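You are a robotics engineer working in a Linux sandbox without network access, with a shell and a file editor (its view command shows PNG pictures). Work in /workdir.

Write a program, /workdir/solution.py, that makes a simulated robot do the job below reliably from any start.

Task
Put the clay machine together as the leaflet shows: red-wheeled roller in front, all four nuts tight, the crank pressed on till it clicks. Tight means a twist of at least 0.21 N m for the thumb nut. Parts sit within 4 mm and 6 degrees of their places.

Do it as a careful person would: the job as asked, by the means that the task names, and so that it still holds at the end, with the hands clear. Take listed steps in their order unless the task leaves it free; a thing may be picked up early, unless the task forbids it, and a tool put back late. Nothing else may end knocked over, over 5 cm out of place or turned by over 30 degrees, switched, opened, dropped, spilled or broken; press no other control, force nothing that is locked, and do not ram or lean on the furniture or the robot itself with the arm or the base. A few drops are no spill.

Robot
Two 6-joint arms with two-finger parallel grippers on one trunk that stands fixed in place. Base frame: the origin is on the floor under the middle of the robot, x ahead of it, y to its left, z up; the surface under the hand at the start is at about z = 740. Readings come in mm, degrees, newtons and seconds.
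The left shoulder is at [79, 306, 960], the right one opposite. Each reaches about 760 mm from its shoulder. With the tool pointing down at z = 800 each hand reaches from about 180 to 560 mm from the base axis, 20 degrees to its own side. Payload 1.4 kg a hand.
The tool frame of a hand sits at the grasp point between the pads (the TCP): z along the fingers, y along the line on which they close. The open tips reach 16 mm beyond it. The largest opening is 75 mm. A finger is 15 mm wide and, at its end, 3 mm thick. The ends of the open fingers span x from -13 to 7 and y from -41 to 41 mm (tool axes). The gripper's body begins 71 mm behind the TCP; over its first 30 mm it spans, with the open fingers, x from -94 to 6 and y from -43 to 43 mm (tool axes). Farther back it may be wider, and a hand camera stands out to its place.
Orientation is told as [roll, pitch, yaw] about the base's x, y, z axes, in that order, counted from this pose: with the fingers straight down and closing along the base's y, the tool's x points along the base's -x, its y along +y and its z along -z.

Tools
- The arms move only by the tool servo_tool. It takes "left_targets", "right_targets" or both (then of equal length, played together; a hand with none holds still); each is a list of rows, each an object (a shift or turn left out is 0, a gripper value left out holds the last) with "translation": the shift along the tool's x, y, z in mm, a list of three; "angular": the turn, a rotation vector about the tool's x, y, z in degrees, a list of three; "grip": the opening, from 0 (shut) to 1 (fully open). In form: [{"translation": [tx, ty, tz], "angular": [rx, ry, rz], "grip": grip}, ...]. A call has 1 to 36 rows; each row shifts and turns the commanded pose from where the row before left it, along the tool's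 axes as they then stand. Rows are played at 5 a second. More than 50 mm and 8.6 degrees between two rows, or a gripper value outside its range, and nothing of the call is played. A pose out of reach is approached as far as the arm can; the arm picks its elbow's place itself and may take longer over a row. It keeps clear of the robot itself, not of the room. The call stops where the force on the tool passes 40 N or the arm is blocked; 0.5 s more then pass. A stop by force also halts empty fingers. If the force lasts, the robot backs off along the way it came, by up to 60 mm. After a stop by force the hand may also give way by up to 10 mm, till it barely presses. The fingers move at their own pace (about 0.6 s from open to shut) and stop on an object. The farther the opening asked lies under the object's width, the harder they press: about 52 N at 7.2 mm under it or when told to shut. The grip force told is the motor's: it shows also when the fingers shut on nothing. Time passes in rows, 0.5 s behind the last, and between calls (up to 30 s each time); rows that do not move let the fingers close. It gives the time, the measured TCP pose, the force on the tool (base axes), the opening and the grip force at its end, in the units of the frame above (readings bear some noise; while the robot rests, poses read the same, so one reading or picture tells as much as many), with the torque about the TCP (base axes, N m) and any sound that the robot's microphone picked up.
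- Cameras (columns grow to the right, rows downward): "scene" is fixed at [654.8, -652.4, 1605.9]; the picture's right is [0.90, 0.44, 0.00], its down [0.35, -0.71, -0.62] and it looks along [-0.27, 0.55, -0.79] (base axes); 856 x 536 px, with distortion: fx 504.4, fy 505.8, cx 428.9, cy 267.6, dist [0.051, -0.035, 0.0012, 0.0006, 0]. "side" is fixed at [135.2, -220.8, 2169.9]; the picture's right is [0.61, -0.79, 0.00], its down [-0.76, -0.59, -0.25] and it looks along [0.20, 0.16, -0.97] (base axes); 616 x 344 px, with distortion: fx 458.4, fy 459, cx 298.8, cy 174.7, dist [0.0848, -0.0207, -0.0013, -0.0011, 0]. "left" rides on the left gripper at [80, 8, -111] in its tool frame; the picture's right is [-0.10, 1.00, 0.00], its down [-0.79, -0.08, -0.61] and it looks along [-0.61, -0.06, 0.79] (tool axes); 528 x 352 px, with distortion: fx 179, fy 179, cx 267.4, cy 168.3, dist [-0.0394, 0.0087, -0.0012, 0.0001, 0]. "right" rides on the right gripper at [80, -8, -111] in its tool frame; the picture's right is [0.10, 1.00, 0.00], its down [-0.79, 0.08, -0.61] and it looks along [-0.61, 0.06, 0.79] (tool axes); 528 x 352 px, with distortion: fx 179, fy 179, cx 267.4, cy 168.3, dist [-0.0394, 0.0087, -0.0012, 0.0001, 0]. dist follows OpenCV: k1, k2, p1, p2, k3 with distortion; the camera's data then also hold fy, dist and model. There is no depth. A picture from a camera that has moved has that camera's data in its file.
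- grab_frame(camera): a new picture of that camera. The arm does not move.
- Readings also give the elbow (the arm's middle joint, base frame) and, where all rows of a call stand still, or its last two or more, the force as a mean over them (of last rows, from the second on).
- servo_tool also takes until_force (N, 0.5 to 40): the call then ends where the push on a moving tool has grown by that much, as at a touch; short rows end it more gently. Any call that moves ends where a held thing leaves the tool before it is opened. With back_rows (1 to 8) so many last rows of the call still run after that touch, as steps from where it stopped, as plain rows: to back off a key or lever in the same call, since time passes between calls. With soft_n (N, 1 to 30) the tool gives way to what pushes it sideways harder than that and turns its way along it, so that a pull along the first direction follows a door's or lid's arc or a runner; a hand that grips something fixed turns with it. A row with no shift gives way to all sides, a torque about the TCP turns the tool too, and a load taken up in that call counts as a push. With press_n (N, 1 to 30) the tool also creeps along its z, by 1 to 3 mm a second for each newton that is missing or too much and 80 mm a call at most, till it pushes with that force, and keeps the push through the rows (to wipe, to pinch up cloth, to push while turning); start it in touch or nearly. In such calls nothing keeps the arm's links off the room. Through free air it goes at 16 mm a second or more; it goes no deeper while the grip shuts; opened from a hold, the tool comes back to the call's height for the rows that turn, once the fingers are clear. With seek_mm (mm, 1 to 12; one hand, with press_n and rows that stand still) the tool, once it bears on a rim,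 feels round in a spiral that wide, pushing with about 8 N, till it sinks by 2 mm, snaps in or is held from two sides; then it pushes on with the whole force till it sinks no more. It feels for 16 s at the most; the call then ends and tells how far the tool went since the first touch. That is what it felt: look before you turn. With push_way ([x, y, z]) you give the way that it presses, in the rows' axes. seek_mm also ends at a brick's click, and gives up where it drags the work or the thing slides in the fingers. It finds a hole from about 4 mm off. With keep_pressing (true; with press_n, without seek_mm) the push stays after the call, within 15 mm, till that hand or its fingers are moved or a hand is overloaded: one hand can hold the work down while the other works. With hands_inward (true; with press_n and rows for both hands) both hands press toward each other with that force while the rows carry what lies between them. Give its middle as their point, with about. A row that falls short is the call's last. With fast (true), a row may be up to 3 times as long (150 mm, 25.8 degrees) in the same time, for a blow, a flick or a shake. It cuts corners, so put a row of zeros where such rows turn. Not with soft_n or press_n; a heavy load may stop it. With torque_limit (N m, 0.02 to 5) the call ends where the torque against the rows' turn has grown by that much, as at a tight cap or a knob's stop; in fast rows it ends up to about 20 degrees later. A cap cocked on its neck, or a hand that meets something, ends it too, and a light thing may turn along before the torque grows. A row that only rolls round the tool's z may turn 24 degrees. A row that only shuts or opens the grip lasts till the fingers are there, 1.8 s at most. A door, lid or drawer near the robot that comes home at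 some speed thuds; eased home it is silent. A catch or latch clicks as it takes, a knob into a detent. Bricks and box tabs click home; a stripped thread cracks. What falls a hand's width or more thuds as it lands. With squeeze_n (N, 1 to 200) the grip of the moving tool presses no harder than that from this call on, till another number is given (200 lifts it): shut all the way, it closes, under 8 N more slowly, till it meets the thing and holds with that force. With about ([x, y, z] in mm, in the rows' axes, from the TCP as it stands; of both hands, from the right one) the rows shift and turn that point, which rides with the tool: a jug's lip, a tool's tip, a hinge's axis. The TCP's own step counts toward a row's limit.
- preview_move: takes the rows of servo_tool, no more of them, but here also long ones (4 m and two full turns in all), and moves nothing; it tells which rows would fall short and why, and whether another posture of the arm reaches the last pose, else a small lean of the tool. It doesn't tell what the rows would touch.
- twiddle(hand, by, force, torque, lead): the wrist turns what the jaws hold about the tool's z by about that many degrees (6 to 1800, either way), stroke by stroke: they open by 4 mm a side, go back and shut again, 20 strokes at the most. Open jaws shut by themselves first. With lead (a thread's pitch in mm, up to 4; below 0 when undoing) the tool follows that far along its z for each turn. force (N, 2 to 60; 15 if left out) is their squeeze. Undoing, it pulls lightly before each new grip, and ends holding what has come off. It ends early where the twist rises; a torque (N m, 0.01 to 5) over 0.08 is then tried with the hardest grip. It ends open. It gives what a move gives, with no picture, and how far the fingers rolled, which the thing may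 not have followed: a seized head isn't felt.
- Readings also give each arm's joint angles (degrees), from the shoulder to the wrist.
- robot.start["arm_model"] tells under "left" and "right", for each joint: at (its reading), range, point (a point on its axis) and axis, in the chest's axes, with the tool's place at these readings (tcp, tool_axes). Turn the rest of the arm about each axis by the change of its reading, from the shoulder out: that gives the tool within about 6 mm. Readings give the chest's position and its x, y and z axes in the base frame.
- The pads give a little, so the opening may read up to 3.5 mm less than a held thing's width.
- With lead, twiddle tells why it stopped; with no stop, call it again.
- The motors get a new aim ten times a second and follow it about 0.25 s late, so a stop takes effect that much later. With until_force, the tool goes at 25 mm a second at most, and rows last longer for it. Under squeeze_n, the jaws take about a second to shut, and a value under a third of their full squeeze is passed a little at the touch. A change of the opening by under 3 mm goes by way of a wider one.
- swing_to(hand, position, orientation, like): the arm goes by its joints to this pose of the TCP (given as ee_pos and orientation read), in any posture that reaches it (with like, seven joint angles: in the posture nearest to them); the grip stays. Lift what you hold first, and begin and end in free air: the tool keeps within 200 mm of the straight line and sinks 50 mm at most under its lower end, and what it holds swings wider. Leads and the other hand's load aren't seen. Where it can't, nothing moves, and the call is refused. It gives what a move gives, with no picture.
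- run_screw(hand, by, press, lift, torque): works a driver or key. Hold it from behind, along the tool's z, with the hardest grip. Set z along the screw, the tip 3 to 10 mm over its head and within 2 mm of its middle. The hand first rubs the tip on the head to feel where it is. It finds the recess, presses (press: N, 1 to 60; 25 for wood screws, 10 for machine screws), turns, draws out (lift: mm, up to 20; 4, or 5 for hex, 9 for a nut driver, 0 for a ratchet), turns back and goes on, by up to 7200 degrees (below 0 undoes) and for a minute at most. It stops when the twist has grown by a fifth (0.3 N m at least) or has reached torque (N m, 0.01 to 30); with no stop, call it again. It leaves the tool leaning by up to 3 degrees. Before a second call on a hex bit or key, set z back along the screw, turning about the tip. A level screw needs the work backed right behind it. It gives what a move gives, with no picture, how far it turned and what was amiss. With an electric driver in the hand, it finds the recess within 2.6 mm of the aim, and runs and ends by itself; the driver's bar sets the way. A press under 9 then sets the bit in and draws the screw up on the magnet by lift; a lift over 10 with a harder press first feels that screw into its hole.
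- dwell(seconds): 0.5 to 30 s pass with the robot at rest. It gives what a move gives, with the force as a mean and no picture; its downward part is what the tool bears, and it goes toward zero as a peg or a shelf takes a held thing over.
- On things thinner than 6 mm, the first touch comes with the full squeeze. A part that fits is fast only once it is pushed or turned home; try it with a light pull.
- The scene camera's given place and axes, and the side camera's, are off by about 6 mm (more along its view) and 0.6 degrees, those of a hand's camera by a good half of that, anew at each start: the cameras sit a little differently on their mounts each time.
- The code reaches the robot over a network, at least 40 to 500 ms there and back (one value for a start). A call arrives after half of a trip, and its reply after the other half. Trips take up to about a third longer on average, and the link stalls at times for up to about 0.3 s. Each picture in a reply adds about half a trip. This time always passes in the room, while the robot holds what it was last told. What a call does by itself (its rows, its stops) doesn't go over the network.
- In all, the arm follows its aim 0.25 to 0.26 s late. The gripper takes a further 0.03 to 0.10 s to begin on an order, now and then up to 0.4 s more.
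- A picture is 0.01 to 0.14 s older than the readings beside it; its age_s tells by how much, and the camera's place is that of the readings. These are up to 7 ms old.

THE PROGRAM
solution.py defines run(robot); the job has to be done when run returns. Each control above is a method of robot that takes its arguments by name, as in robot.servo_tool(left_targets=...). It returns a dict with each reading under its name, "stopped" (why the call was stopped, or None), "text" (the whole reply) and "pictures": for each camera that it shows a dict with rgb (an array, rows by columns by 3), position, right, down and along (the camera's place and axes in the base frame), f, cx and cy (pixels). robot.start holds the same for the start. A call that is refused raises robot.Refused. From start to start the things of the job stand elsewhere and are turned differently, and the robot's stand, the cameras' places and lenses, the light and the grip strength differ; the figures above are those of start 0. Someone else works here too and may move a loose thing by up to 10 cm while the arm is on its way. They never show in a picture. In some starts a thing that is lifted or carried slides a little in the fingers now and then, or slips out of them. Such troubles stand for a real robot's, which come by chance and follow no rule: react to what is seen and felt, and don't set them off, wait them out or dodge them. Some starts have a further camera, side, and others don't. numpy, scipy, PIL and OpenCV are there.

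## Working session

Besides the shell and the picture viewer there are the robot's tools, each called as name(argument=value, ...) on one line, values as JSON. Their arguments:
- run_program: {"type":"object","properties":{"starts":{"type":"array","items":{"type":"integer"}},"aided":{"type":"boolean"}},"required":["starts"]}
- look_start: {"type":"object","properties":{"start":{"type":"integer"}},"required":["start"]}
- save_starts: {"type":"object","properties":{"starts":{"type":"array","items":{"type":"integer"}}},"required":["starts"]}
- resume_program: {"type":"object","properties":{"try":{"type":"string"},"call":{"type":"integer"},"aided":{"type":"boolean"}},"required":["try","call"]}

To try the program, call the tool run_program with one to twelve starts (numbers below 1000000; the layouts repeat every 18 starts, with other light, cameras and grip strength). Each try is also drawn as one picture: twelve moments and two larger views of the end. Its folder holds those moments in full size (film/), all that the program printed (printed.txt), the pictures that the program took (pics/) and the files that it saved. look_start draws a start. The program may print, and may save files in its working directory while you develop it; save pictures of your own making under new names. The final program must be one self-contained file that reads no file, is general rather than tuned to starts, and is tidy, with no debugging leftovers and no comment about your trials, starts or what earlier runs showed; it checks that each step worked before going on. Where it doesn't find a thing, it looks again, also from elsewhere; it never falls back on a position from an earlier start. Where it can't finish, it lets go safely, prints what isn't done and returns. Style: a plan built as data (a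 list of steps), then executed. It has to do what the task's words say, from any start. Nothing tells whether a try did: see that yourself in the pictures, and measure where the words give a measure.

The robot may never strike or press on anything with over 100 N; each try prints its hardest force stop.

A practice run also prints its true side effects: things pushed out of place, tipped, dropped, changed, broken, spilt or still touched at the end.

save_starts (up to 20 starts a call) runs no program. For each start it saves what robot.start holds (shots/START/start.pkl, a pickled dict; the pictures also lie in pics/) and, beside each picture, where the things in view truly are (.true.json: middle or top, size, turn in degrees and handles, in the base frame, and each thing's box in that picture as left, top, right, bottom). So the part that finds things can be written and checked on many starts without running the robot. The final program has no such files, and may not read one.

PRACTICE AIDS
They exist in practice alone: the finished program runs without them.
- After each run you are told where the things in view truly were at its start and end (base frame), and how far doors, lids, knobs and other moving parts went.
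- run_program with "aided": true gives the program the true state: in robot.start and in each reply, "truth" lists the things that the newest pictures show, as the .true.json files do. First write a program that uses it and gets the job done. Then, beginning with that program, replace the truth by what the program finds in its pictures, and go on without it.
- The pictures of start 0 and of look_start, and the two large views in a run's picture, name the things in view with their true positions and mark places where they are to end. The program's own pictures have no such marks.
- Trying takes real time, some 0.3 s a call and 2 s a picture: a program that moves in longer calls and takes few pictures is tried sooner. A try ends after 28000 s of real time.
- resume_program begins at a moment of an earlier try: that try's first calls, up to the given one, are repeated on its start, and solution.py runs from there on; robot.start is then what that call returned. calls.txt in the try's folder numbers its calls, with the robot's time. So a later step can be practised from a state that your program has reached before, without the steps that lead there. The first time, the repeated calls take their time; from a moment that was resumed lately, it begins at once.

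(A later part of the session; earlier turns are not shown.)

```bash
cd /workdir; cat src/50_bench.py
```

```text
# ---------------------------------------------------------------- keeping track of the table

# Where a hand looks: a point in the machine's axes, then the hand's swing, pitch and distance.
BEARINGS = [((0, 10, 50), 0, 20, 205), ((0, 10, 50), 65, 15, 170), ((0, 10, 50), -60, 20, 170)]
LOOKOUTS = [((x, side * y, 0), 0, pitch, 215) for side in (1, -1) for x, y, pitch in ((0, 260, 0), (-160, 200, -5))]


class Bench:
    """The two hands, and what they know about the things on the table."""

    def __init__(self, robot):
        self.robot = robot
        self.hands = [Hand(robot, side) for side in ("left", "right")]
        self.fixed, self.things, self.phantoms, self.failed_trips = {}, [], [], []
        self.frame = self.ground = self.trip = None
        self.upset = set()    # the kinds of which a part may have fallen over

    def survey(self):
        """Finds the frame, shows it to the hands from several sides, and finds the loose parts."""
        views = self.find_frame()
        self.things = [self.frame, Thing(LEAFLET, leaflet_in(views, self.frame.place), True)]
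        views = [view.forget() for view in views]
        self.hands = [hand for hand in self.hands if hand.distance(self.frame.place[:3, 3]) < 760]
        for hand in self.hands:
            spots = BEARINGS + [spot for spot in LOOKOUTS if self.nearest_hand(spot[0]) is hand]
            views += [self.look_at(hand, *spot).forget() for spot in spots]
        shift = sum(hand.calibration.stand()[:3, 3] for hand in self.hands) / (len(self.hands) + 1)
        self.things.append(Thing(SHOULDERS, shifted(self.hands[0].linkage.chest, shift), True))
        self.search(PARTS, views)
        self.ground = ConvexHull(np.vstack([thing.points()[:, :2] for thing in self.things if thing.kind in (FRAME, *PARTS)]))
        rollers = [thing.place for thing in self.things if thing.kind in ROLLERS]
        if rollers:
            self.things.append(Thing(ROLLER_REST, flat_pose(*np.mean(rollers, 0)[:2, 3], TABLE, yaw_of(rollers[0])), True))

    def overview(self):
        """New pictures from the cameras that are fixed in the room."""
        views = {name: View(self.robot.grab_frame(camera=name)["pictures"][name]) for name in self.fixed}
        for name, view in views.items():
            view.camera = self.fixed[name]
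        return views

    def find_frame(self):
        """Places the frame, and lines the fixed cameras up with it; gives their pictures."""
        views = [(name, View(picture)) for name, picture in self.robot.start["pictures"].items() if name not in ("left", "right")]
        self.fixed = {name: view.camera for name, view in views}
        for hand in self.hands:
            hand.park()
        views += self.overview().items()
        found = [(score, name, place) for name, view in views for score, place in frames_in(view)]
        for hand, heading in product(self.hands, (-30, 0, 35)):
            if not found:
                self.make_way(hand)
                hand.travel(hand.calibration.tool(np.r_[-heading * np.sign(hand.linkage.points[0, 1]), hand.parked[1:]]))
                found = [(score, hand.side, place) for score, place in frames_in(hand.look())]
        if not found:
            raise Setback("the machine's frame is nowhere to be seen")
        found.sort(key=lambda sighting: -sighting[0])
        self.robot.note(frames=found)  # dev
        self.frame = Thing(FRAME, found[0][2], True)
        for name in self.fixed:
            agreeing = [place for _, camera, place in found if camera == name and self.frame.distance(place) < 60]
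            if agreeing:
                self.fixed[name] = self.frame.place @ inverse(agreeing[0]) @ self.fixed[name]
        for name, view in views:
            view.camera = self.fixed[name]
        return [view for _, view in views]

    def others(self, *things):
        """All that stands or lies, but for the given things."""
        return [other for other in self.things if other not in things and all(other is not hand.load for hand in self.hands)]

    def nearest_hand(self, point):
        return min(self.hands, key=lambda hand: hand.distance(carry(self.frame.place, point)))

    def make_way(self, hand=None):
        """Takes the other hand out of the way of this one."""
        for other in self.hands:
            if other is not hand and abs(other.drive.angles - other.parked)[0] > 3:
                other.park()

    def screens(self, hand, view, *things):
        """What may hide things from a camera, as shapes with their places in the camera's axes."""
        back = inverse(view.camera)
        near = [(other.kind.shape, back @ other.place) for other in self.others(*things)
                if other.kind.part in (FRAME, *PARTS) and other.distance(things[0].place) < 200]
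        return near + ([] if hand.load in (None, *things) else [(hand.load.kind.shape, hand.mount @ hand.held)])

    def refit(self, hand, view, shape, place, screens, sigma):
        """Fits a shape near the place where it is believed to be; sigma is how far it may have moved."""
        guess = inverse(view.camera) @ place
        doubt = hand.calibration.doubt(hand.drive.angles, hand.drive.slack, inverse(hand.mount) @ guess)
        doubt = 4 * doubt + np.diag(sigma ** 2)
        reach = 1.5 * np.degrees(np.sqrt(np.diag(doubt)[:3].max()) / np.linalg.norm(guess[:3, 3]))
        roll = 1.5 * np.degrees(np.sqrt(doubt[5, 5]))
        starts = [guess, *(sweep(view, shape, guess, min(reach, 12), min(roll, 9), screens) if reach > 1.2 else [])]
        return max((fit_shape(view, shape, guess, doubt, screens, start) for start in starts), key=lambda fit: fit.support)

    def learn(self, hand, view, fit, place, loose=0):
        hand.calibration.learn(hand.drive.angles, hand.drive.slack, inverse(hand.mount) @ fit.place,
                               fit.covariance + loose, place)
        view.camera = hand.tool() @ inverse(hand.mount)

    def observe(self, hand):
        """Takes a picture; where it shows the machine well, that tells where the hand truly is."""
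        view = hand.look()
        snug = [thing for thing in self.others() if thing.fitted and thing.kind in (FRAME, BLOCK, KEEPER, BAR)]
        machine = Assembly((thing.kind.shape, inverse(self.frame.place) @ thing.place) for thing in snug)
        fit = self.refit(hand, view, machine, self.frame.place, self.screens(hand, view, *snug), spread(1, 0.3))
        before = hand.tool()  # dev
        if fit.score > 0.42 and fit.count > 80:
            self.learn(hand, view, fit, self.frame.place)
        view.tints = tints_of(view, self.frame.place)
        self.robot.note(frame=(fit.score, fit.count), camera=view.camera, mount=hand.mount, moved=as_six(inverse(before) @ hand.tool()))  # dev
        return view

    def lookout(self, hand, point, swing, pitch, distance):
        """The pose from which a hand sees a point (machine axes), swung sideways and pitched forward."""
        point = carry(self.frame.place, point)
        toward = point - hand.linkage.points[0]
        heading = np.degrees(np.arctan2(toward[1], toward[0]))
        return hand.within_reach(tool_pose(point, heading + swing, pitch) @ pose((-15, 0, -distance)))

    def look_at(self, hand, *bearing):
        self.make_way(hand)
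        hand.travel(self.lookout(hand, *bearing))
        return self.observe(hand)

    def missing(self):
        """How many parts of each kind are not accounted for."""
        counts = {kind: kind.count - sum(thing.kind.part is kind for thing in self.things) for kind in PARTS}
        return {kind: count for kind, count in counts.items() if count > 0}

    def lying(self, kind, place):
        """The place at which a part lies level there; a roller lies lower when it is off its rest."""
        off_rest = kind in ROLLERS and any(thing.kind is ROLLER_REST and thing.distance(levelled(place, TABLE)) > 40
                                           for thing in self.things)
        return levelled(place, TABLE + (WHEEL_RADIUS if off_rest else kind.rest))

    def sightings(self, view, near=None):
        """What a picture seems to show of the parts that are not accounted for, all over the table or near a place."""
        area, reach = (self.frame.place @ pose((-20, 0, 0)), (290, 540)) if near is None else (levelled(near, TABLE), (130, 130))
        view.tints = tints_of(view, self.frame.place)
        kinds = [kind for part in self.missing() for kind in ways_to_lie(part) if kind is part or part in self.upset]
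        found = list(parts_in(view, kinds, area, reach, self.others()))
        view.forget()
        return [(merit * 0.7 ** sum(alike(thing, phantom) for phantom in self.phantoms), thing) for merit, thing in found]

    def take_stock(self, sightings, least=0.3):
        """Accounts for missing parts by the sightings that are convincing enough."""
        wanted, known = self.missing(), [thing for thing in self.others() if thing.kind.part in PARTS]
        fresh = [(merit, thing) for merit, thing in sightings
                 if thing.kind.part in wanted and not any(thing.overlaps(other, -3) for other in known)]
        for thing in agree_on(fresh, wanted, least):
            thing.place = self.lying(thing.kind, thing.place)
            thing.unsure = thing.kind.part in self.upset and len(ways_to_lie(thing.kind.part)) > 1
            self.things.append(thing)
        self.robot.note(stock=[(t.kind.name, t.place, t.merit) for t in self.things if t.kind.part in wanted and not t.fitted])  # dev

    def lose(self, thing, view, upset=True):
        """Gives up the belief in a thing's place, and looks in a picture whether it lies nearby."""
        self.upset |= {thing.kind.part} if upset else set()
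        self.things.remove(thing)
        self.phantoms.append(thing)
        self.take_stock(self.sightings(view, thing.place))

    def further_views(self):
        """Pictures that are taken as they are needed: of where a part was lost, then of the whole table."""
        self.make_way()
        yield from self.overview().values()
        lost = [(carry(inverse(self.frame.place), thing.place[:3, 3]) * (1, 1, 0), 0, 0, 215) for thing in self.phantoms[-1:]]
        for swing, (point, _, pitch, distance) in product((0, 40), lost + LOOKOUTS):
            yield self.look_at(self.nearest_hand(point), point, swing, pitch, distance)

    def search(self, kinds, views=()):
        """Looks from one place after another until all parts of these kinds are found; faint sightings count last."""
        sightings, further = [found for view in views for found in self.sightings(view)], self.further_views()
        self.take_stock(sightings)
        while any(kind in kinds for kind in self.missing()):
            view = next(further, None)
            if view is None:
                self.take_stock(sightings, 0.13)
                return self.upset.update(self.missing())
            sightings += self.sightings(view)
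            self.take_stock(sightings)

    def look_afresh(self):
        """Forgets where the loose parts were thought to lie, and finds them all anew."""
        self.things = [thing for thing in self.things if thing.fitted]
        self.search(PARTS, list(islice(self.further_views(), len(self.fixed) + len(LOOKOUTS))))

    def look_closely(self, thing, swing):
        """Takes a picture of a loose part from as near as there is room; gives the hand and the picture."""
        point = carry(inverse(self.frame.place), thing.middle()) * (1, 1, 0)
        hand, least = self.nearest_hand(point), thing.kind.part.rest + thing.kind.part.shape.high[2] + 30

        def roomy(distance):
            tool = self.lookout(hand, point, swing, 15, distance)
            return clearance(carry(tool, gripper_points(round(hand.drive.width))), self.others()) > 20

        return hand, self.look_at(hand, point, swing, 15, next(filter(roomy, np.arange(least, 200, 20)), 200))

    def examine(self, thing):
        """Sees from two sides which way up a part lies that may have fallen."""
        middle, part = thing.middle(), thing.kind.part
        guesses = [Thing(kind, flat_pose(*middle[:2], TABLE + kind.rest, yaw_of(thing.place) + yaw) @ pose(-kind.shape.middle * (1, 1, 0)))
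                   for kind in ways_to_lie(part) for yaw in np.arange(0, 360 / len(kind.turns), 30 if part is NUT else 90)]
        merits = np.zeros(len(guesses))
        for swing, sigma in ((-35, spread([9, 9, 1], [1, 1, 10])), (35, spread([3, 3, 1], [1, 1, 4]))):
            hand, view = self.look_closely(thing, swing)
            screens = self.screens(hand, view, thing)
            self.robot.note(examine=(thing.kind.name, thing.place))  # dev
            for index, guess in enumerate(guesses):
                fit = self.refit(hand, view, guess.kind.shape, guess.place, screens, sigma)
                guess.place = self.lying(guess.kind, view.camera @ fit.place)
                merits[index] += (fit.score - 0.33) * fit.count * paint_share(view, fit.place, *guess.kind.paint)
        self.robot.say("   examine", *["%s %.1f;" % (guesses[i].kind.name, merits[i]) for i in np.argsort(-merits)[:4]])  # dev
        if merits.max() < 3:
            self.lose(thing, view)
            raise Setback(f"the {part.name} is not where it seemed to be")
        best = guesses[merits.argmax()]
        thing.kind, thing.place, thing.unsure = best.kind, best.place, False

    def locate(self, hand, view, thing, sigma):
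        """Finds a lying part again in a picture; tells whether it is there, or None where its place is hidden."""
        kind, screens = thing.kind, self.screens(hand, view, thing)
        fit = self.refit(hand, view, kind.shape, thing.place, screens, sigma)
        if kind is COVER:
            reverse = self.refit(hand, view, kind.shape, thing.place @ flat_pose(0, 0, 0, 180), screens, sigma)
            self.robot.note(reverse=(fit.support, reverse.support))  # dev
            fit = reverse if reverse.support > 1.1 * fit.support else fit
        size = (kind.shape.high - kind.shape.low)[:2]
        if size.max() > 80 and fit.count:
            steps = np.outer(span(size.max() / 2, 6), np.eye(3)[size.argmax()])
            slid = max((fit_shape(view, kind.shape, fit.place @ pose(step), spread(3, 1), screens) for step in steps),
                       key=lambda fit: fit.support)
            self.robot.note(slid=(fit.support, slid.support, as_six(inverse(fit.place) @ slid.place)))  # dev
            fit = slid if slid.support > 1.08 * fit.support and slid.score > fit.score else fit
        self.robot.note(part=(kind.name, fit.score, fit.count, view.camera @ fit.place), paint=paint_share(view, fit.place, *kind.paint))  # dev
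        hidden = hidden_share(view.camera[:3, 3], thing, self.others(thing))
        self.robot.note(hidden=hidden)  # dev
        if fit.score + 0.15 * paint_share(view, fit.place, *kind.paint) < 0.47 + 0.2 * hidden or fit.count < 25:
            return None if hidden > 0.4 or fit.count < 25 else False
        if kind.gauge is not kind.shape:
            fit = fit_shape(view, kind.gauge, fit.place, spread([3, 3, 3], [2, 2, 2]), screens)
        level = np.diag(spread([99, 99, 0.4], [0.3, 0.3, 60]) ** 2)
        self.learn(hand, view, fit, self.lying(kind, view.camera @ fit.place), level)
        lying = inverse(view.camera) @ self.lying(kind, view.camera @ fit.place)
        fit = fit_shape(view, kind.gauge, lying, spread([4, 4, 0.5], [0.3, 0.3, 2]), screens, fit.place, (1.2, 0.7))
        thing.place = self.lying(kind, view.camera @ fit.place)
        return True

    def check_load(self, hand, view):
        """Sees how the part sits between the pads, where it may have slid or swung."""
        shape, expected = hand.load.kind.gauge, hand.mount @ hand.grasped
        down = unit(-hand.tool()[2, :3] * (1, 0, 1))
        pads = pose(rotation=np.c_[np.cross(EY, down), EY, down])
        within = inverse(hand.grasped) @ pads
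        turned = np.kron(np.eye(2), within[:3, :3])
        turned[:3, 3:] = np.cross(np.eye(3), within[:3, 3]) @ within[:3, :3]
        rock = 2.5 if hand.grip.width > WIDE else 0.6
        firm, loose = (turned @ np.diag(sigma ** 2) @ turned.T
                       for sigma in (spread([0.6, 0.3, 0.6], [rock, 0.5, rock]), spread([3, 0.4, 4], [rock, 7, 2.5])))

        def slide(x, z, swing=0, skew=0):
            return hand.mount @ pads @ pose((x, 0, z), turn(EY, swing) @ turn(EZ, skew)) @ inverse(within)

        def merit(fit):
            drift = as_six(inverse(slide(0, 2)) @ fit.place)
            return fit.support - drift @ np.linalg.solve(loose, drift)

        fit = fit_shape(view, shape, expected, firm, widths=(2, 1.2, 0.7))
        starts = [*lattice([0], (0, 5, 10), (0, -8, 8)), *lattice((-4, 4), (-3, 4)), *lattice([0], (0, 5), [0], (-3, 3))]
        slid = max((fit_shape(view, shape, slide(0, 2), loose, start=slide(*start)) for start in starts), key=merit)
        before = fit  # dev
        if slid.score > 0.35 and merit(slid) > 1.2 * fit.support + 3:
            fit, hand.grasped = slid, inverse(hand.mount) @ slid.place
        hand.held = inverse(hand.mount) @ fit.place
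        self.robot.note(load=(hand.load.kind.name, fit.score, fit.count, hand.held, as_six(inverse(expected) @ fit.place), fit is slid, (before.support, slid.support), as_six(inverse(expected) @ slid.place)))  # dev
        return fit.score > 0.25

    def measure(self, hand, view, thing, perches=()):
        """Fits a part at its seat in the machine, and at the perches (part's axes) where it may have got stuck."""
        guess, screens = inverse(view.camera) @ thing.place, self.screens(hand, view, thing)
        fits = [fit_shape(view, thing.kind.gauge, guess @ perch, spread([1.5, 1.5, 5], [2, 2, 1.5]), screens)
                for perch in (np.eye(4), *perches)]
        favour = 0.9 if thing.kind is PAN else 1.15
        return max(fits, key=lambda fit: fit.support * (favour if fit is fits[0] else 1))

    def inspect(self, hand, thing, perches):
        """How a part that was let go lies against its seat; looks from other sides if it is not seen at once."""
        point = carry(inverse(self.frame.place), thing.place[:3, 3])
        for swing in (None, 40, -40):
            view = self.observe(hand) if swing is None else self.look_at(hand, point, swing, 15, 130)
            fit = self.measure(hand, view, thing, perches)
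            offset = inverse(thing.place) @ view.camera @ fit.place
            self.robot.note(part=(thing.kind.name, fit.score, fit.count, view.camera @ fit.place), seen=as_six(offset))  # dev
            if fit.score > 0.42:
                return offset
        self.lose(thing, view)
        raise Setback(f"the {thing.kind.name} is not in the machine")
```

```bash
cd /workdir; cat src/60_handling.py
```

```text
# ---------------------------------------------------------------- taking and setting down

def come_down(hand, way, within=3.0):
    """Brings the open fingers down around a part, again and again until they stand right."""
    aim = way.tool
    hand.glide(aim, pace=6, opening=way.opening)
    for _ in range(3):
        miss = hand.tool()[:3, 3] - way.tool[:3, 3]
        hand.robot.note(miss=miss)  # dev
        if np.hypot(*miss[:2]) < within and -3 < miss[2] < 1.5:
            break
        aim = shifted(aim, -0.6 * np.clip(miss, -4, 4))
        hand.move(lifted(aim, 12), aim, pace=5, free=False)


def close_on(hand, thing, grip, way):
    """Comes down around a part and shuts the fingers on it."""
    come_down(hand, way)
    width = hand.jaws(0)
    if not grip.width - 4 < width < grip.width + 3:
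        hand.jaws(way.opening)
        raise Setback(f"the fingers closed to {width:.0f} mm on the {thing.kind.name}")
    tool, hold = hand.tool(), pose(grip.spot + 5 * EZ, turn(EZ, grip.azimuth))
    lying, across = way.place @ hold, tool[:3, 1]
    along = unit(np.cross(across, EZ))
    squared = np.c_[along, across, np.cross(along, across)] if grip.width < WIDE else lying[:3, :3]
    centred = lying[:3, 3] - across * ((lying[:3, 3] - tool[:3, 3]) @ across)
    thing.place = pose(centred, squared) @ inverse(hold)
    hand.grasped = hand.held = inverse(tool) @ thing.place
    hand.load, hand.grip, hand.drive.weight = thing, grip, thing.kind.weight


def approach(bench, hand, thing, grip):
    """Comes over a lying part and looks at it twice on the way down; gives the way to take it."""
    way, looks, seen = Way(), 0, False
    for _ in range(6):
        before, way = way, way_to_take(hand, thing, grip, bench.others(thing), way.tool)
        if way.tool is None:
            break
        if looks and angle_between(before.tool, way.tool) > 25:
            looks = 0
        if looks == 2:
            return way
        camera_height = (way.tool @ inverse(hand.mount) - way.tool)[2, 3]
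        move, height = (hand.glide, np.clip(95 - camera_height, 28, 66)) if looks else (hand.travel, 75)
        move(hand.within_reach(lifted(way.tool, height)), opening=way.opening)
        view = bench.observe(hand)
        seen = bench.locate(hand, view, thing, spread([2, 2, 0.5], [0.5, 0.5, 1]) if seen else spread([9, 9, 1], [0.5, 0.5, 4]))
        if seen is False:
            bench.lose(thing, view, upset=False)
            raise Setback(f"the {thing.kind.name} is not where it was")
        looks += 1
    raise Setback(f"the {thing.kind.name} cannot be taken as planned")


def take(bench, trip):
    """Picks a part up from where it lies."""
    hand, thing = trip.hand, trip.thing
    bench.robot.tag = "take " + thing.kind.name  # dev
    bench.make_way(hand)
    way = approach(bench, hand, thing, trip.grip)
    try:
        close_on(hand, thing, trip.grip, way)
    except Setback:
        hand.rise(60)
        bench.lose(thing, bench.observe(hand))
        raise
    hand.rise(45)
    if hand.drive.width < trip.grip.width - 4:
        raise Setback(f"the {thing.kind.name} has slipped out of the fingers")


def release(hand, place, wider=7.0):
    """Stops pressing, and opens the fingers a little."""
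    thing, hand.load, hand.drive.weight = hand.load, None, 0.0
    thing.place = place
    hand.drive.relax()
    hand.jaws(hand.drive.width + wider)


def let_go(hand, place, wider=7.0):
    release(hand, place, wider)
    hand.rise(70)


def hover(bench, hand, place):
    """Brings the held part to a place in the air, and makes sure how it is held."""
    hand.travel(hand.within_reach(place @ inverse(hand.held)))
    if not bench.check_load(hand, bench.observe(hand)):
        raise Setback(f"the {hand.load.kind.name} does not sit in the fingers as it should")


def lay_down(bench, hand, spot):
    bench.robot.tag = "lay"  # dev
    hand.travel(hand.within_reach(lifted(spot, 40) @ inverse(hand.held)))
    bench.check_load(hand, bench.observe(hand))
    hand.move(hand.within_reach(lifted(spot, -3) @ inverse(hand.held), shift=False), pace=5, free=False)
    let_go(hand, bench.lying(hand.load.kind, hand.load_place()), 16)


def free_hands(bench):
    """Lays back what a hand still holds, and looks for what it has lost."""
    for hand in bench.hands:
        thing = hand.load
        if thing is not None and hand.jaws(0) > hand.grip.width - 4:
            lay_down(bench, hand, thing.place)
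        elif thing is not None:
            let_go(hand, hand.load_place(), 40)
            bench.lose(thing, bench.observe(hand))


def tip_over(bench, hand):
    """Sets a fallen part down past its balance, and draws the fingers out from under it."""
    thing, others = hand.load, bench.others()
    bench.robot.tag = "tip"  # dev
    way = way_to_tip(hand, thing, replace(hand.grip, tool=inverse(hand.held)), free_spots(thing, others, bench.ground), others)
    if way.tool is None:
        raise Setback(f"the {thing.kind.name} cannot be turned as planned")
    hand.travel(hand.within_reach(lifted(way.tool, 35)))
    bench.check_load(hand, bench.observe(hand))
    hand.move(lifted(way.place, -7) @ inverse(hand.held), pace=4, free=False)
    bench.robot.note(tipped=(way.place, hand.load_place()))  # dev
    release(hand, flat_pose(0, 0, 0) @ levelled(hand.load_place(), 0), 9)
    hand.move(hand.tool() @ pose((0, 0, -35)), pace=4, free=False)
    hand.rise(70)


def choose_trip(bench, step):
    """The best first trip among all loose parts of the step's kind; one that has fallen over comes first."""
    kind, seat = step.kind, step.place(bench)
    loose = [thing for thing in bench.things if thing.kind.part is kind and not thing.fitted]
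    if not loose:
        raise Setback(f"no {kind.name} is to be seen")
    for thing in loose:
        if thing.unsure:
            bench.examine(thing)
        if thing.kind.tips:
            others = bench.others(thing)
            spots = free_spots(thing, others, bench.ground)
            trip = plan_trip(bench, thing, thing.kind.holds, lambda hand, grip: way_to_tip(hand, thing, grip, spots, others).cost)
            if trip.cost < IMPOSSIBLE:
                return trip
    setting = cache(lambda hand, grip: step.way(bench, hand, grip).cost)
    for holds in (kind.holds, kind.holds + kind.makeshifts):
        trip = min((plan_trip(bench, thing, holds, setting) for thing in loose),
                   key=lambda trip: trip.cost + trip.thing.distance(seat) / 1000)
        if trip.cost < 7 or not kind.makeshifts:
            break
    if trip.cost > IMPOSSIBLE:
        bench.look_afresh()
        raise Setback(f"no hand can bring the {kind.name} to its place")
    return trip


def fetch(bench, step):
    """Gets a part into a hand that can fit it, if need be by way of the table; gives the hand and how it goes on."""
    for _ in range(4):
        bench.search([step.kind])
        trip = bench.trip = choose_trip(bench, step)
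        bench.robot.say(step.name, trip.hand.side, "cost %.1f" % trip.cost, "az", trip.grip.azimuth, "pitch", trip.grip.pitch, trip.grip.spot, None if trip.spot is None else six(trip.spot))  # dev
        take(bench, trip)
        if trip.spot is None:
            trip.hand.grip = replace(trip.grip, tool=inverse(trip.hand.held))
            way = step.way(bench, trip.hand, trip.hand.grip)
            if way.tool is None:
                break
            bench.robot.tag = "set " + step.kind.name  # dev
            return trip.hand, way
        lay_down(bench, trip.hand, trip.spot)
    raise Setback(f"the {step.kind.name} cannot be brought to its place as planned")


# ---------------------------------------------------------------- fitting parts into the machine

def find_way_in(bench, hand, mouth, axes=np.eye(3), size=np.zeros(2), catch=1.4):
    """Brings the held part against the mouth of a close fit, touch by touch, until it sinks in.

    The part goes in against the third of the axes (machine axes); along the first two, where it has the half
    lengths size, it must come within catch millimetres of the mouth. Each touch on the rim makes the spots around
    it less likely.
    """
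    axes = bench.frame.place[:3, :3] @ axes
    out, lever, bounds = axes[:, 2], np.radians(max(size.max() - 10, 0)), np.where(size > 40, 9, 5.5)
    spots = lattice(*(span(bound, 0.4) for bound in bounds))
    sight = axes[:, :2].T @ (mouth @ inverse(hand.held) @ inverse(hand.mount))[:3, 2]
    depth = 1.2 + 3 * np.sin(np.radians(hand.grip.pitch)) ** 4
    doubt = np.linalg.inv(0.8 ** 2 * np.eye(2) + depth ** 2 * np.outer(sight, sight))
    chances = (1 + np.einsum("ni,ij,nj->n", spots, doubt, spots) / 4) ** -3
    caught = np.exp(-0.5 * ((spots[:, None] - spots) ** 2).sum(2) / np.hypot(0.6 * catch, 0.5) ** 2)
    drift, twist = np.zeros(2), 0.0

    def landing():
        return axes.T @ (hand.load_place() - mouth)[:3, 3]

    for touch in range(30):
        wanted = spots[(caught @ chances).argmax()]
        swivel = (0, 0.6, -0.6)[touch % 3] * (touch >= 12)
        aim = pose(mouth[:3, 3] + axes[:, :2] @ (wanted - drift), turn(out, swivel - twist) @ mouth[:3, :3]) @ inverse(hand.held)
        hand.glide(shifted(aim, 9 * out), shifted(aim, -10 * out), pace=4, free=False)
        landed = landing()
        askew = np.degrees(rotvec(hand.load_place()[:3, :3] @ mouth[:3, :3].T) @ out) - swivel
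        bench.robot.note(touch=(wanted, landed, askew))  # dev
        if -6 < landed[2] < -1.6:
            hand.glide(shifted(aim, -19 * out), pace=4, free=False)
            bench.robot.note(touch=(wanted, landing(), askew))  # dev
        sunk = landing()[2] < -6
        if sunk and np.linalg.norm(landing()[:2] / bounds) < 1:
            return shifted(mouth, axes[:, :2] @ landing()[:2])
        fair = 0.85 * np.exp(-(lever * askew / catch) ** 2)
        chances = chances * (1 - fair * np.exp(-(((spots - landed[:2]) ** 2).sum(1) / catch ** 2) ** 2))
        drift += 0.5 * np.clip(landed[:2] - wanted, -3, 3)
        twist += 0.4 * np.clip(askew, -1, 1)
        if sunk or touch % 4 == 3:
            hand.glide(shifted(hand.tool(), (14 - landing()[2]) * out), free=False)
            bench.check_load(hand, bench.observe(hand))
    raise Setback(f"the {hand.load.kind.name} does not go in")


def onto_studs(bench, hand, step, goal):
    """Starts a part on its studs; gives its goal as it was felt."""
    return lifted(find_way_in(bench, hand, lifted(goal, step.entry), size=step.kind.shape.high[:2]), -step.entry)


def into_slots(bench, hand, step, goal):
    """Starts a roller between the blocks: one end first and against its block, then the other."""
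    mouth, along, back = lifted(goal, step.entry), bench.frame.place[:3, 1], inverse(hand.held)
    tilts = {end: pose(mouth[:3, 3], turn(bench.frame.place[:3, 0], -5 * end) @ mouth[:3, :3]) @ back for end in (1, -1)}
    end = min(tilts, key=lambda end: hand.strain(lifted(tilts[end], 10)))
    clear = shifted(tilts[end], -2.5 * end * along)
    hand.glide(lifted(clear, 16), clear, pace=4, free=False)
    bench.robot.note(touch=(np.zeros(2), as_six(inverse(mouth) @ hand.load_place())[:3], end))  # dev
    level = shifted(mouth, 3 * end * along)
    hand.glide(shifted(tilts[end], 4 * end * along), lifted(level, -9) @ back, pace=3, free=False)
    bench.robot.note(touch=(np.zeros(2), as_six(inverse(mouth) @ hand.load_place())[:3], end))  # dev
    return goal


def into_bay(bench, hand, step, goal):
    """Starts a part that has room around it, trying to each side if it lands on a rim; gives the goal to aim at."""
    drift = np.zeros(3)
    for side in ((0, 0, 0), (0, 0, 0), (0, 4, 0), (0, -4, 0), (4, 0, 0), (-4, 0, 0), (0, 0, 0)):
        aim = shifted(goal, bench.frame.place[:3, :3] @ side - drift)
        mouth = lifted(aim, step.entry - 16)
        hand.glide(*(place @ inverse(hand.held) for place in (lifted(mouth, 28), mouth)), pace=6, free=False)
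        miss = (hand.load_place() - mouth)[:3, 3] - drift
        bench.robot.note(touch=(np.array(side[:2]), miss, 0))  # dev
        if miss[2] < 9:
            return shifted(aim, -0.6 * np.clip(miss, -2, 2) * (1, 1, 0))
        drift += 0.7 * np.clip(miss, -5, 5) * (1, 1, 0)
        hand.glide(lifted(goal, step.entry + 20) @ inverse(hand.held), free=False)
        bench.check_load(hand, bench.observe(hand))
    raise Setback(f"the {hand.load.kind.name} does not go in")


def low_side(bench, goal):
    """The direction, across the machine, in which a part that is held at a tilt hangs lower."""
    across = bench.frame.place[:3, 0]
    return across * np.copysign(1, goal[:3, 2] @ across)


def onto_rail(bench, hand, step, goal):
    """The pan's rails leave it next to no play, so it is set down on one of them, to be pushed in from there."""
    return into_bay(bench, hand, step, shifted(goal, 5 * low_side(bench, goal) + 5 * EZ))


def shove(hand, tool, side):
    """Pushes the pan off its rail with the finger on that side, until the other rail stops it."""
    tips = carry(tool, gripper_points(round(hand.drive.width)))[:, 2].min()
    tool = lifted(tool, TABLE + PLATE_TOP + 10 - tips)
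    hand.glide(shifted(tool, -17 * side), pace=3, free=False)
    hand.robot.note(touch=(side[:2], (hand.tool() - tool)[:3, 3], 0))  # dev
    hand.glide(tool, pace=4, free=False)


def release_height(bench, hand, goal):
    """How high above its goal the part must be for the fingers to open without touching anything, the cover least."""
    points = carry(goal @ inverse(hand.held), gripper_points(round(hand.grip.width + 5)))
    return next((height for height in range(22) if all(
        other.gap(points + height * EZ) > (3.5 if other.kind is COVER else 0.3) for other in bench.others())), 22)


def lower(hand, goal, press):
    """Slides the held part down to its goal in stages, easing off where it binds; aims press mm below it."""
    stalls = 0
    while stalls < 3 and (left := (hand.load_place() - goal)[2, 3]) > 1.5:
        heights = [left + 5] * bool(stalls) + [max(left - 18, -press)]
        hand.glide(*(lifted(goal, height) @ inverse(hand.held) for height in heights), pace=5, free=False)
        stalls = stalls + 1 if left - (hand.load_place() - goal)[2, 3] < min(5, left / 2) else 0
        hand.robot.note(seat=(goal[2, 3] - TABLE, as_six(inverse(goal) @ hand.load_place())))  # dev


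def press_down(hand, kind, way, height):
    """Pushes a part that sticks at a height on its studs down with the shut fingertips."""
    tool = lifted(way.tool, kind.top - hand.grip.spot[2])
    hand.travel(hand.within_reach(lifted(tool, height + 15)), opening=4)
    hand.move(lifted(tool, -3), pace=3, free=False)
    hand.rise(70)


def sits(offset, most):
    return abs(offset[:3, 3]).max() < most and tilt_of(offset) < 3.5


def set_in(bench, step):
    """Brings a part down to its seat, lets go of it and sees that it lies right; if not, it lifts it out and starts over."""
    hand, way = fetch(bench, step)
    thing, grip = hand.load, hand.grip
    above = lifted(way.tool, step.entry + 12)
    for _ in range(4):
        if hand.load is None:
            again = Way(0, shifted(way.tool, way.place[:3, :3] @ offset[:3, 3]), way.place @ offset, grip.width + 10)
            hand.travel(hand.within_reach(lifted(again.tool, 30)), opening=again.opening)
            close_on(hand, thing, grip, again)
            hand.move(above, free=False)
        goal = way.tool @ inverse(grip.tool)
        hover(bench, hand, lifted(goal, step.entry + 20))
        with hand.way_out(above):
            goal = step.start(bench, hand, step, goal)
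            height = release_height(bench, hand, goal)
            lower(hand, lifted(goal, height), 1 if height else 4)
        heights = np.arange(8, (hand.load_place() - way.place)[2, 3] + 8, 8)
        perches = step.perches or [pose((0, 0, height)) for height in heights]
        release(hand, way.place, 10 if thing.kind is PAN else 7)
        if thing.kind is PAN:
            shove(hand, way.tool, low_side(bench, goal))
        hand.rise(70)
        offset = bench.inspect(hand, thing, perches)
        if step.start is onto_studs and not sits(offset, 3) and offset[2, 3] < step.entry - 6:
            press_down(hand, thing.kind, way, offset[2, 3])
            offset = bench.inspect(hand, thing, perches)
        if sits(offset, 4):
            thing.fitted = True
            return
    raise Failure(f"the {thing.kind.name} does not settle in its place")
```

```bash
cd /workdir; cat src/65_nuts.py src/70_crank.py src/80_plan.py
```

```text
# ---------------------------------------------------------------- the nuts

THREAD_PITCH, THREAD_LENGTH = 1.25, 7.5
TIGHT, AIMED_TWIST = 0.21, 0.33
LIFT = 18    # how high the open fingers go back over the nut


def start_nut(bench, step):
    """Sets a nut on its stud, where the thread begins."""
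    hand, way = fetch(bench, step)
    nut = hand.load
    hover(bench, hand, lifted(way.place, step.entry + 20))
    with hand.way_out(lifted(way.tool, step.entry + 12)):
        lower(hand, lifted(onto_studs(bench, hand, step, way.place), THREAD_LENGTH), 4)
    let_go(hand, lifted(step.place(bench), THREAD_LENGTH), 16)
    if not sits(bench.inspect(hand, nut, []), 6):
        bench.lose(nut, bench.observe(hand))
        raise Setback("the nut is not on its stud")
    nut.fitted = True


def around(seat, azimuths, heights, grip):
    """The poses of a hand that holds a nut at these azimuths and heights over its seat."""
    azimuths, heights = np.broadcast_arrays(azimuths, heights)
    return np.array([seat @ flat_pose(0, 0, height, azimuth) for azimuth, height in zip(azimuths, heights)]) @ grip.tool


def best_stroke(bench, nut, seat):
    """The hand and grip that turn a nut best, and the azimuths at which a stroke begins and ends."""
    azimuths, points, strokes = np.arange(175, -180, -5), gripper_points(46), []
    for hand, grip in product(bench.hands, grips_of(NUT.holds)):
        tools = around(seat, azimuths, 0, grip)
        fine = np.maximum(hand.strain(tools), hand.strain(lifted(tools, LIFT))) < 1.3
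        for index in np.flatnonzero(fine):
            fine[index] = clearance(carry(tools[index], points[points[:, 2] < -10]), bench.others(nut)) > 5
        for first, beyond in np.flatnonzero(np.diff(np.r_[0, fine, 0])).reshape(-1, 2):
            middle, half = azimuths[first:beyond].mean(), min(2.5 * (beyond - first - 1), 85)
            stretch = max(20 - hand.room(tools[first:beyond])[:, 2].min(), 0)
            worth = 2 * half - 2 * max(grip.pitch - 22, 0) - max(15 - grip.pitch, 0) - 5 * stretch
            if half >= 10:
                strokes.append((worth - 25 * failures(bench, hand, grip), hand, grip, middle + half, middle - half))
    if not strokes:
        raise Setback("no hand can turn the nut")
    return max(strokes, key=lambda stroke: stroke[0])[1:]


def arc(start, end):
    """Azimuths, row by row, of a turn that begins and ends gently."""
    steps = np.r_[0.4, np.ones(int(abs(end - start) / 7.4)), 0.6, 0.25]
    return start + (end - start) * np.cumsum(steps) / steps.sum()


def tighten(bench, step):
    """Turns a nut down its stud stroke by stroke, until grip after grip meets more twist than is asked for."""
    seat = step.place(bench)
    nut = min((thing for thing in bench.things if thing.kind is NUT), key=lambda thing: thing.distance(seat))
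    hand, grip, first, last = best_stroke(bench, nut, seat)
    drive, bench.trip = hand.drive, Trip(0, hand, nut, grip)
    bench.robot.tag = "tighten"  # dev
    bench.make_way(hand)
    hand.travel(hand.within_reach(around(seat, [first], 45, grip)[0]), opening=46)
    bench.observe(hand)
    hand.glide(around(seat, [first], THREAD_LENGTH + 10, grip)[0], pace=6)

    def azimuth():
        return yaw_of(inverse(seat) @ hand.tool() @ inverse(grip.tool))

    drift, free_running, resisted, misses = np.zeros(3), [0.0], [], 0
    for _ in range(int(2 * 360 * THREAD_LENGTH / THREAD_PITCH / (first - last)) + 8):
        height, back = nut.place[2, 3] - seat[2, 3], arc(azimuth(), first)
        heights = height + LIFT * np.r_[np.minimum(np.arange(1, len(back) + 1) / 3, 1), 1 - eased(5)]
        drive.follow(hand.curve(shifted(around(seat, np.r_[back, [first] * 5], heights, grip), -drift)), free=False)
        miss = (hand.tool() - around(seat, [first], height, grip)[0])[:3, 3]
        drift += 0.35 * np.clip(miss - EZ, -6, 6)
        bench.robot.note(miss=miss)  # dev
        misses = misses + 1 if np.linalg.norm(miss - EZ) > 5 else 0
        if 0 < misses < 6:
            continue
        if misses or not grip.width - 4 < hand.jaws(0) < grip.width + 3:
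            break
        aims, _ = drive.leading(hand.curve(around(seat, arc(first, last), height - 3, grip)), drive.angles)
        stopped = not drive.send([*aims, aims[-1]], torque_limit=AIMED_TWIST)
        stroke, reading = first - azimuth(), drive.torque[2]
        twist = np.median(free_running) - reading
        nut.place = lifted(seat, max(height - THREAD_PITCH * stroke / 360, 0))
        bench.robot.note(stroke=(stroke, height, twist, drive.reply["stopped"]))  # dev
        drive.relax({1: 46}, anyway=True)
        if not stopped and twist < TIGHT:
            free_running.append(reading)
        resisted = [*resisted, twist] if stopped or twist > 1.25 * TIGHT else []
        plainly = stopped and stroke < 30 and height < 0.8 and max(resisted) > 2 * TIGHT
        if sum(met > 1.25 * TIGHT for met in resisted) >= (2 if plainly else 4):
            hand.rise(70)
            nut.place = seat
            bench.robot.say("   tight", height, twist)  # dev
            return
    hand.jaws(46)
    hand.rise(70)
    raise Setback("the nut does not come tight")
# ---------------------------------------------------------------- the crank

def way_to_press(hand, grip, seat, others, reach):
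    """The best way to bring the crank to its seat from reach mm outside; it may stand at any angle on its shaft."""
    angles = np.arange(-30, 91, 7.5)
    places = np.array([seat @ pose(rotation=turn(EY, angle)) for angle in angles])
    tools = places @ grip.tool
    outside = shifted(tools, -reach * seat[:3, 1])
    costs = np.maximum(hand.strain(tools), hand.strain(outside)) + (90 - angles) / 200

    def crowded(index):
        points = carry(tools[index], gripper_points(round(grip.width + 8)))
        return crowding(min(clearance(points, others), points[:, 2].min() - TABLE), 8)

    cost, index = cheapest(costs, crowded)
    return Way() if index is None else Way(cost, tools[index], places[index])


def press_on(bench, step):
    """Starts the crank on the shaft and presses it home, harder and harder until it clicks."""
    hand, way = fetch(bench, step)
    crank, drive, out = hand.load, hand.drive, -bench.frame.place[:3, 1]
    hover(bench, hand, shifted(way.place, (step.entry + 18) * out))
    drive.heard = ""

    def clicked():
        return "click" in drive.heard or "snap" in drive.heard

    def push(force):
        """Pushes along the shaft with so many newtons, or pulls; gives how far the crank then is from its seat."""
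        lead = drive.leading([home], hand.calibration.angles(shifted(hand.tool(), 10 * np.sign(force) * out)))[0][0]
        drive.anchor()
        drive.send(np.linspace(drive.aim, lead + drive.yielding(home, -force * out), 5)[[1, 2, 3, 4, 4]])
        bench.robot.say("   press", force, six(inverse(way.place) @ hand.load_place()), drive.width, drive.heard, drive.reply["stopped"])  # dev
        return (hand.load_place() - way.place)[:3, 3] @ out

    with hand.way_out(shifted(way.tool, (step.entry + 18) * out)):
        mouth = find_way_in(bench, hand, shifted(way.place, step.entry * out), np.c_[EX, EZ, -EY])
        home = hand.calibration.angles(shifted(mouth, -step.entry * out) @ inverse(hand.held))
        for force in range(1, 30, 4):
            if not clicked():
                push(force)
        if not clicked() and push(-6) > 2.5:
            raise Setback("the crank does not click on")
    let_go(hand, step.place(bench) @ pose(rotation=turn(EY, 90)), 10)
    crank.fitted = True


def crank_angle(bench, hand, crank):
    """Degrees by which the crank is seen to hang off the vertical; None if it is not seen."""
    view = bench.observe(hand)
    guess, screens = inverse(view.camera) @ crank.place, bench.screens(hand, view, crank)
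    fit = max((fit_shape(view, CRANK.shape, guess @ pose(rotation=turn(EY, angle)), spread([0.7, 2, 0.7], [0.5, 4, 0.5]), screens)
               for angle in span(12, 4)), key=lambda fit: fit.support)
    bench.robot.say("   hang", "%.2f" % fit.score, fit.count, six(inverse(guess) @ fit.place))  # dev
    return np.degrees(rotvec((inverse(guess) @ fit.place)[:3, :3])[1]) if fit.score > 0.38 else None


def hang_crank(bench, step):
    """Friction may stop the crank short of hanging straight down; then the fingers close in on its handle."""
    crank, handle = next(thing for thing in bench.things if thing.kind is CRANK), Thing(HANDLE, step.place(bench))
    ways = {(hand, grip): way_to_take(hand, handle, grip, bench.others())
            for hand, grip in product(bench.hands, grips_of(HANDLE.holds))}
    hand, grip = min(ways, key=lambda choice: ways[choice].cost + ((choice[1].pitch - 20) / 30) ** 2 + failures(bench, *choice))
    way, bench.trip = ways[hand, grip], Trip(0, hand, handle, grip)
    bench.robot.tag = "hang"  # dev
    bench.robot.say(step.name, hand.side, way.cost, grip.azimuth, grip.pitch)  # dev
    if way.tool is None:
        return print("The crank's handle is out of reach; it hangs as it has swung.")
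    bench.make_way(hand)
    hand.travel(hand.within_reach(lifted(way.tool, 60)), opening=way.opening)
    for _ in range(2):
        angle = crank_angle(bench, hand, crank)
        if angle is not None and abs(angle) < 2.5:
            break
        come_down(hand, way)
        hand.jaws(grip.width + 1)
        hand.jaws(way.opening)
        hand.rise(60)
# ---------------------------------------------------------------- the plan

@dataclass
class Step:
    name: str
    action: object                # action(bench, step) does it, or raises a Setback
    kind: Kind = None
    seat: tuple = (0, 0, 0)       # the part's place in the machine's axes
    entry: float = 0.0            # how far from its seat it meets the machine
    start: object = onto_studs    # how it is started there
    perches: tuple = ()           # where else it may come to rest

    def place(self, bench):
        return bench.frame.place @ pose(self.seat)

    def way(self, bench, hand, grip):
        others = [thing for thing in bench.others() if thing.fitted or thing.kind is not self.kind]
        if self.kind is CRANK:
            return way_to_press(hand, grip, self.place(bench), others, self.entry + 12)
        return way_to_set(hand, self.kind, grip, self.place(bench), others, self.entry + 12)


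def look_around(bench, step):
    bench.survey()


def look_over(bench, step):
    """Looks at the finished machine from several sides: each part that shows must be seen in its seat."""
    parts = [thing for thing in bench.things if thing.kind in PARTS]
    shown, confirmed = set(), set()
    for hand, spot in product(bench.hands, BEARINGS):
        view = bench.look_at(hand, *spot)
        for part in parts:
            fit = bench.measure(hand, view, part)
            if fit.count > 40:
                shown.add(part)
            if fit.score > 0.38 and sits(inverse(part.place) @ view.camera @ fit.place, 5):
                confirmed.add(part)
            bench.robot.say("   over", part.kind.name, "%.2f" % fit.score, fit.count, six(inverse(part.place) @ view.camera @ fit.place))  # dev
        if confirmed >= set(parts):
            break
    if shown - confirmed:
        raise Failure("not seen in place: " + ", ".join(part.kind.name for part in shown - confirmed))


ON_A_RAIL = tuple(pose((6 * side, 0, 2.4), turn(EY, -5 * side)) for side in (-1, 1))
STUDS = {"rear left": (STUD_X, STUD_Y), "front left": (-STUD_X, STUD_Y),
         "rear right": (STUD_X, -STUD_Y), "front right": (-STUD_X, -STUD_Y)}

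PLAN = [
    Step("find the frame and the parts", look_around),
    Step("set the crumb pan in", set_in, PAN, (0, 0, 8), 52, onto_rail, ON_A_RAIL),
    Step("set the left bearing block on", set_in, BLOCK, (0, STUD_Y, 60), 67),
    Step("set the right bearing block on", set_in, BLOCK, (0, -STUD_Y, 60), 67),
    Step("lay the red-wheeled roller in front", set_in, DRIVE_ROLLER, (-13.5, 0, 72), 27, into_slots),
    Step("lay the blue-wheeled roller behind it", set_in, IDLE_ROLLER, (13.5, 0, 72), 27, into_slots),
    Step("set the drive cover on", set_in, COVER, (0, 103, 8), 80, into_bay),
    Step("set the left roller keeper on", set_in, KEEPER, (0, STUD_Y, 88.5), 38.5),
    Step("set the right roller keeper on", set_in, KEEPER, (0, -STUD_Y, 88.5), 38.5),
    Step("set the rear tie bar on", set_in, BAR, (STUD_X, 0, 99.5), 27.5),
    Step("set the front tie bar on", set_in, BAR, (-STUD_X, 0, 99.5), 27.5),
    *(Step(f"{verb} the {corner} nut", action, NUT, (*stud, 111.5), 15.5)
      for corner, stud in STUDS.items() for verb, action in (("start", start_nut), ("tighten", tighten))),
    Step("press the crank on", press_on, CRANK, (-13.5, -94, 72), 15),
    Step("let the crank hang straight down", hang_crank, HANDLE, (-13.5, -136, 22)),
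    Step("look the machine over", look_over),
]


def carry_out(bench, step):
    """Does one step of the plan, trying again in another way after each setback."""
    bench.failed_trips, bench.phantoms = [], []
    for _ in range(10):
        bench.trip = None
        try:
            free_hands(bench)
            return step.action(bench, step)
        except (Setback, bench.robot.Refused) as setback:
            print(f"{step.name}: {str(setback)[:100]}")
            bench.robot.say("SETBACK", step.name, setback)  # dev
            if bench.trip is not None:
                bench.failed_trips.append(bench.trip)
    raise Failure("too many setbacks")


def stand_clear(bench):
    """Puts down whatever is held and takes the hands away."""
    for _ in range(3):
        with suppress(Setback, bench.robot.Refused):
            free_hands(bench)
            bench.make_way()
            return


def run(robot):
    bench = Bench(robot)
    for index, step in enumerate(PLAN):
        robot.checkpoint(str(index), (bench, index))  # dev
        try:
            carry_out(bench, step)
        except Failure as failure:
            print(f"Stopped: {failure}. Not done: " + "; ".join(left.name for left in PLAN[index:]))
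            break
    else:
        print("The clay machine is put together.")
    robot.checkpoint("end", (bench, index))  # dev
    stand_clear(bench)
    bench.overview()  # dev
```

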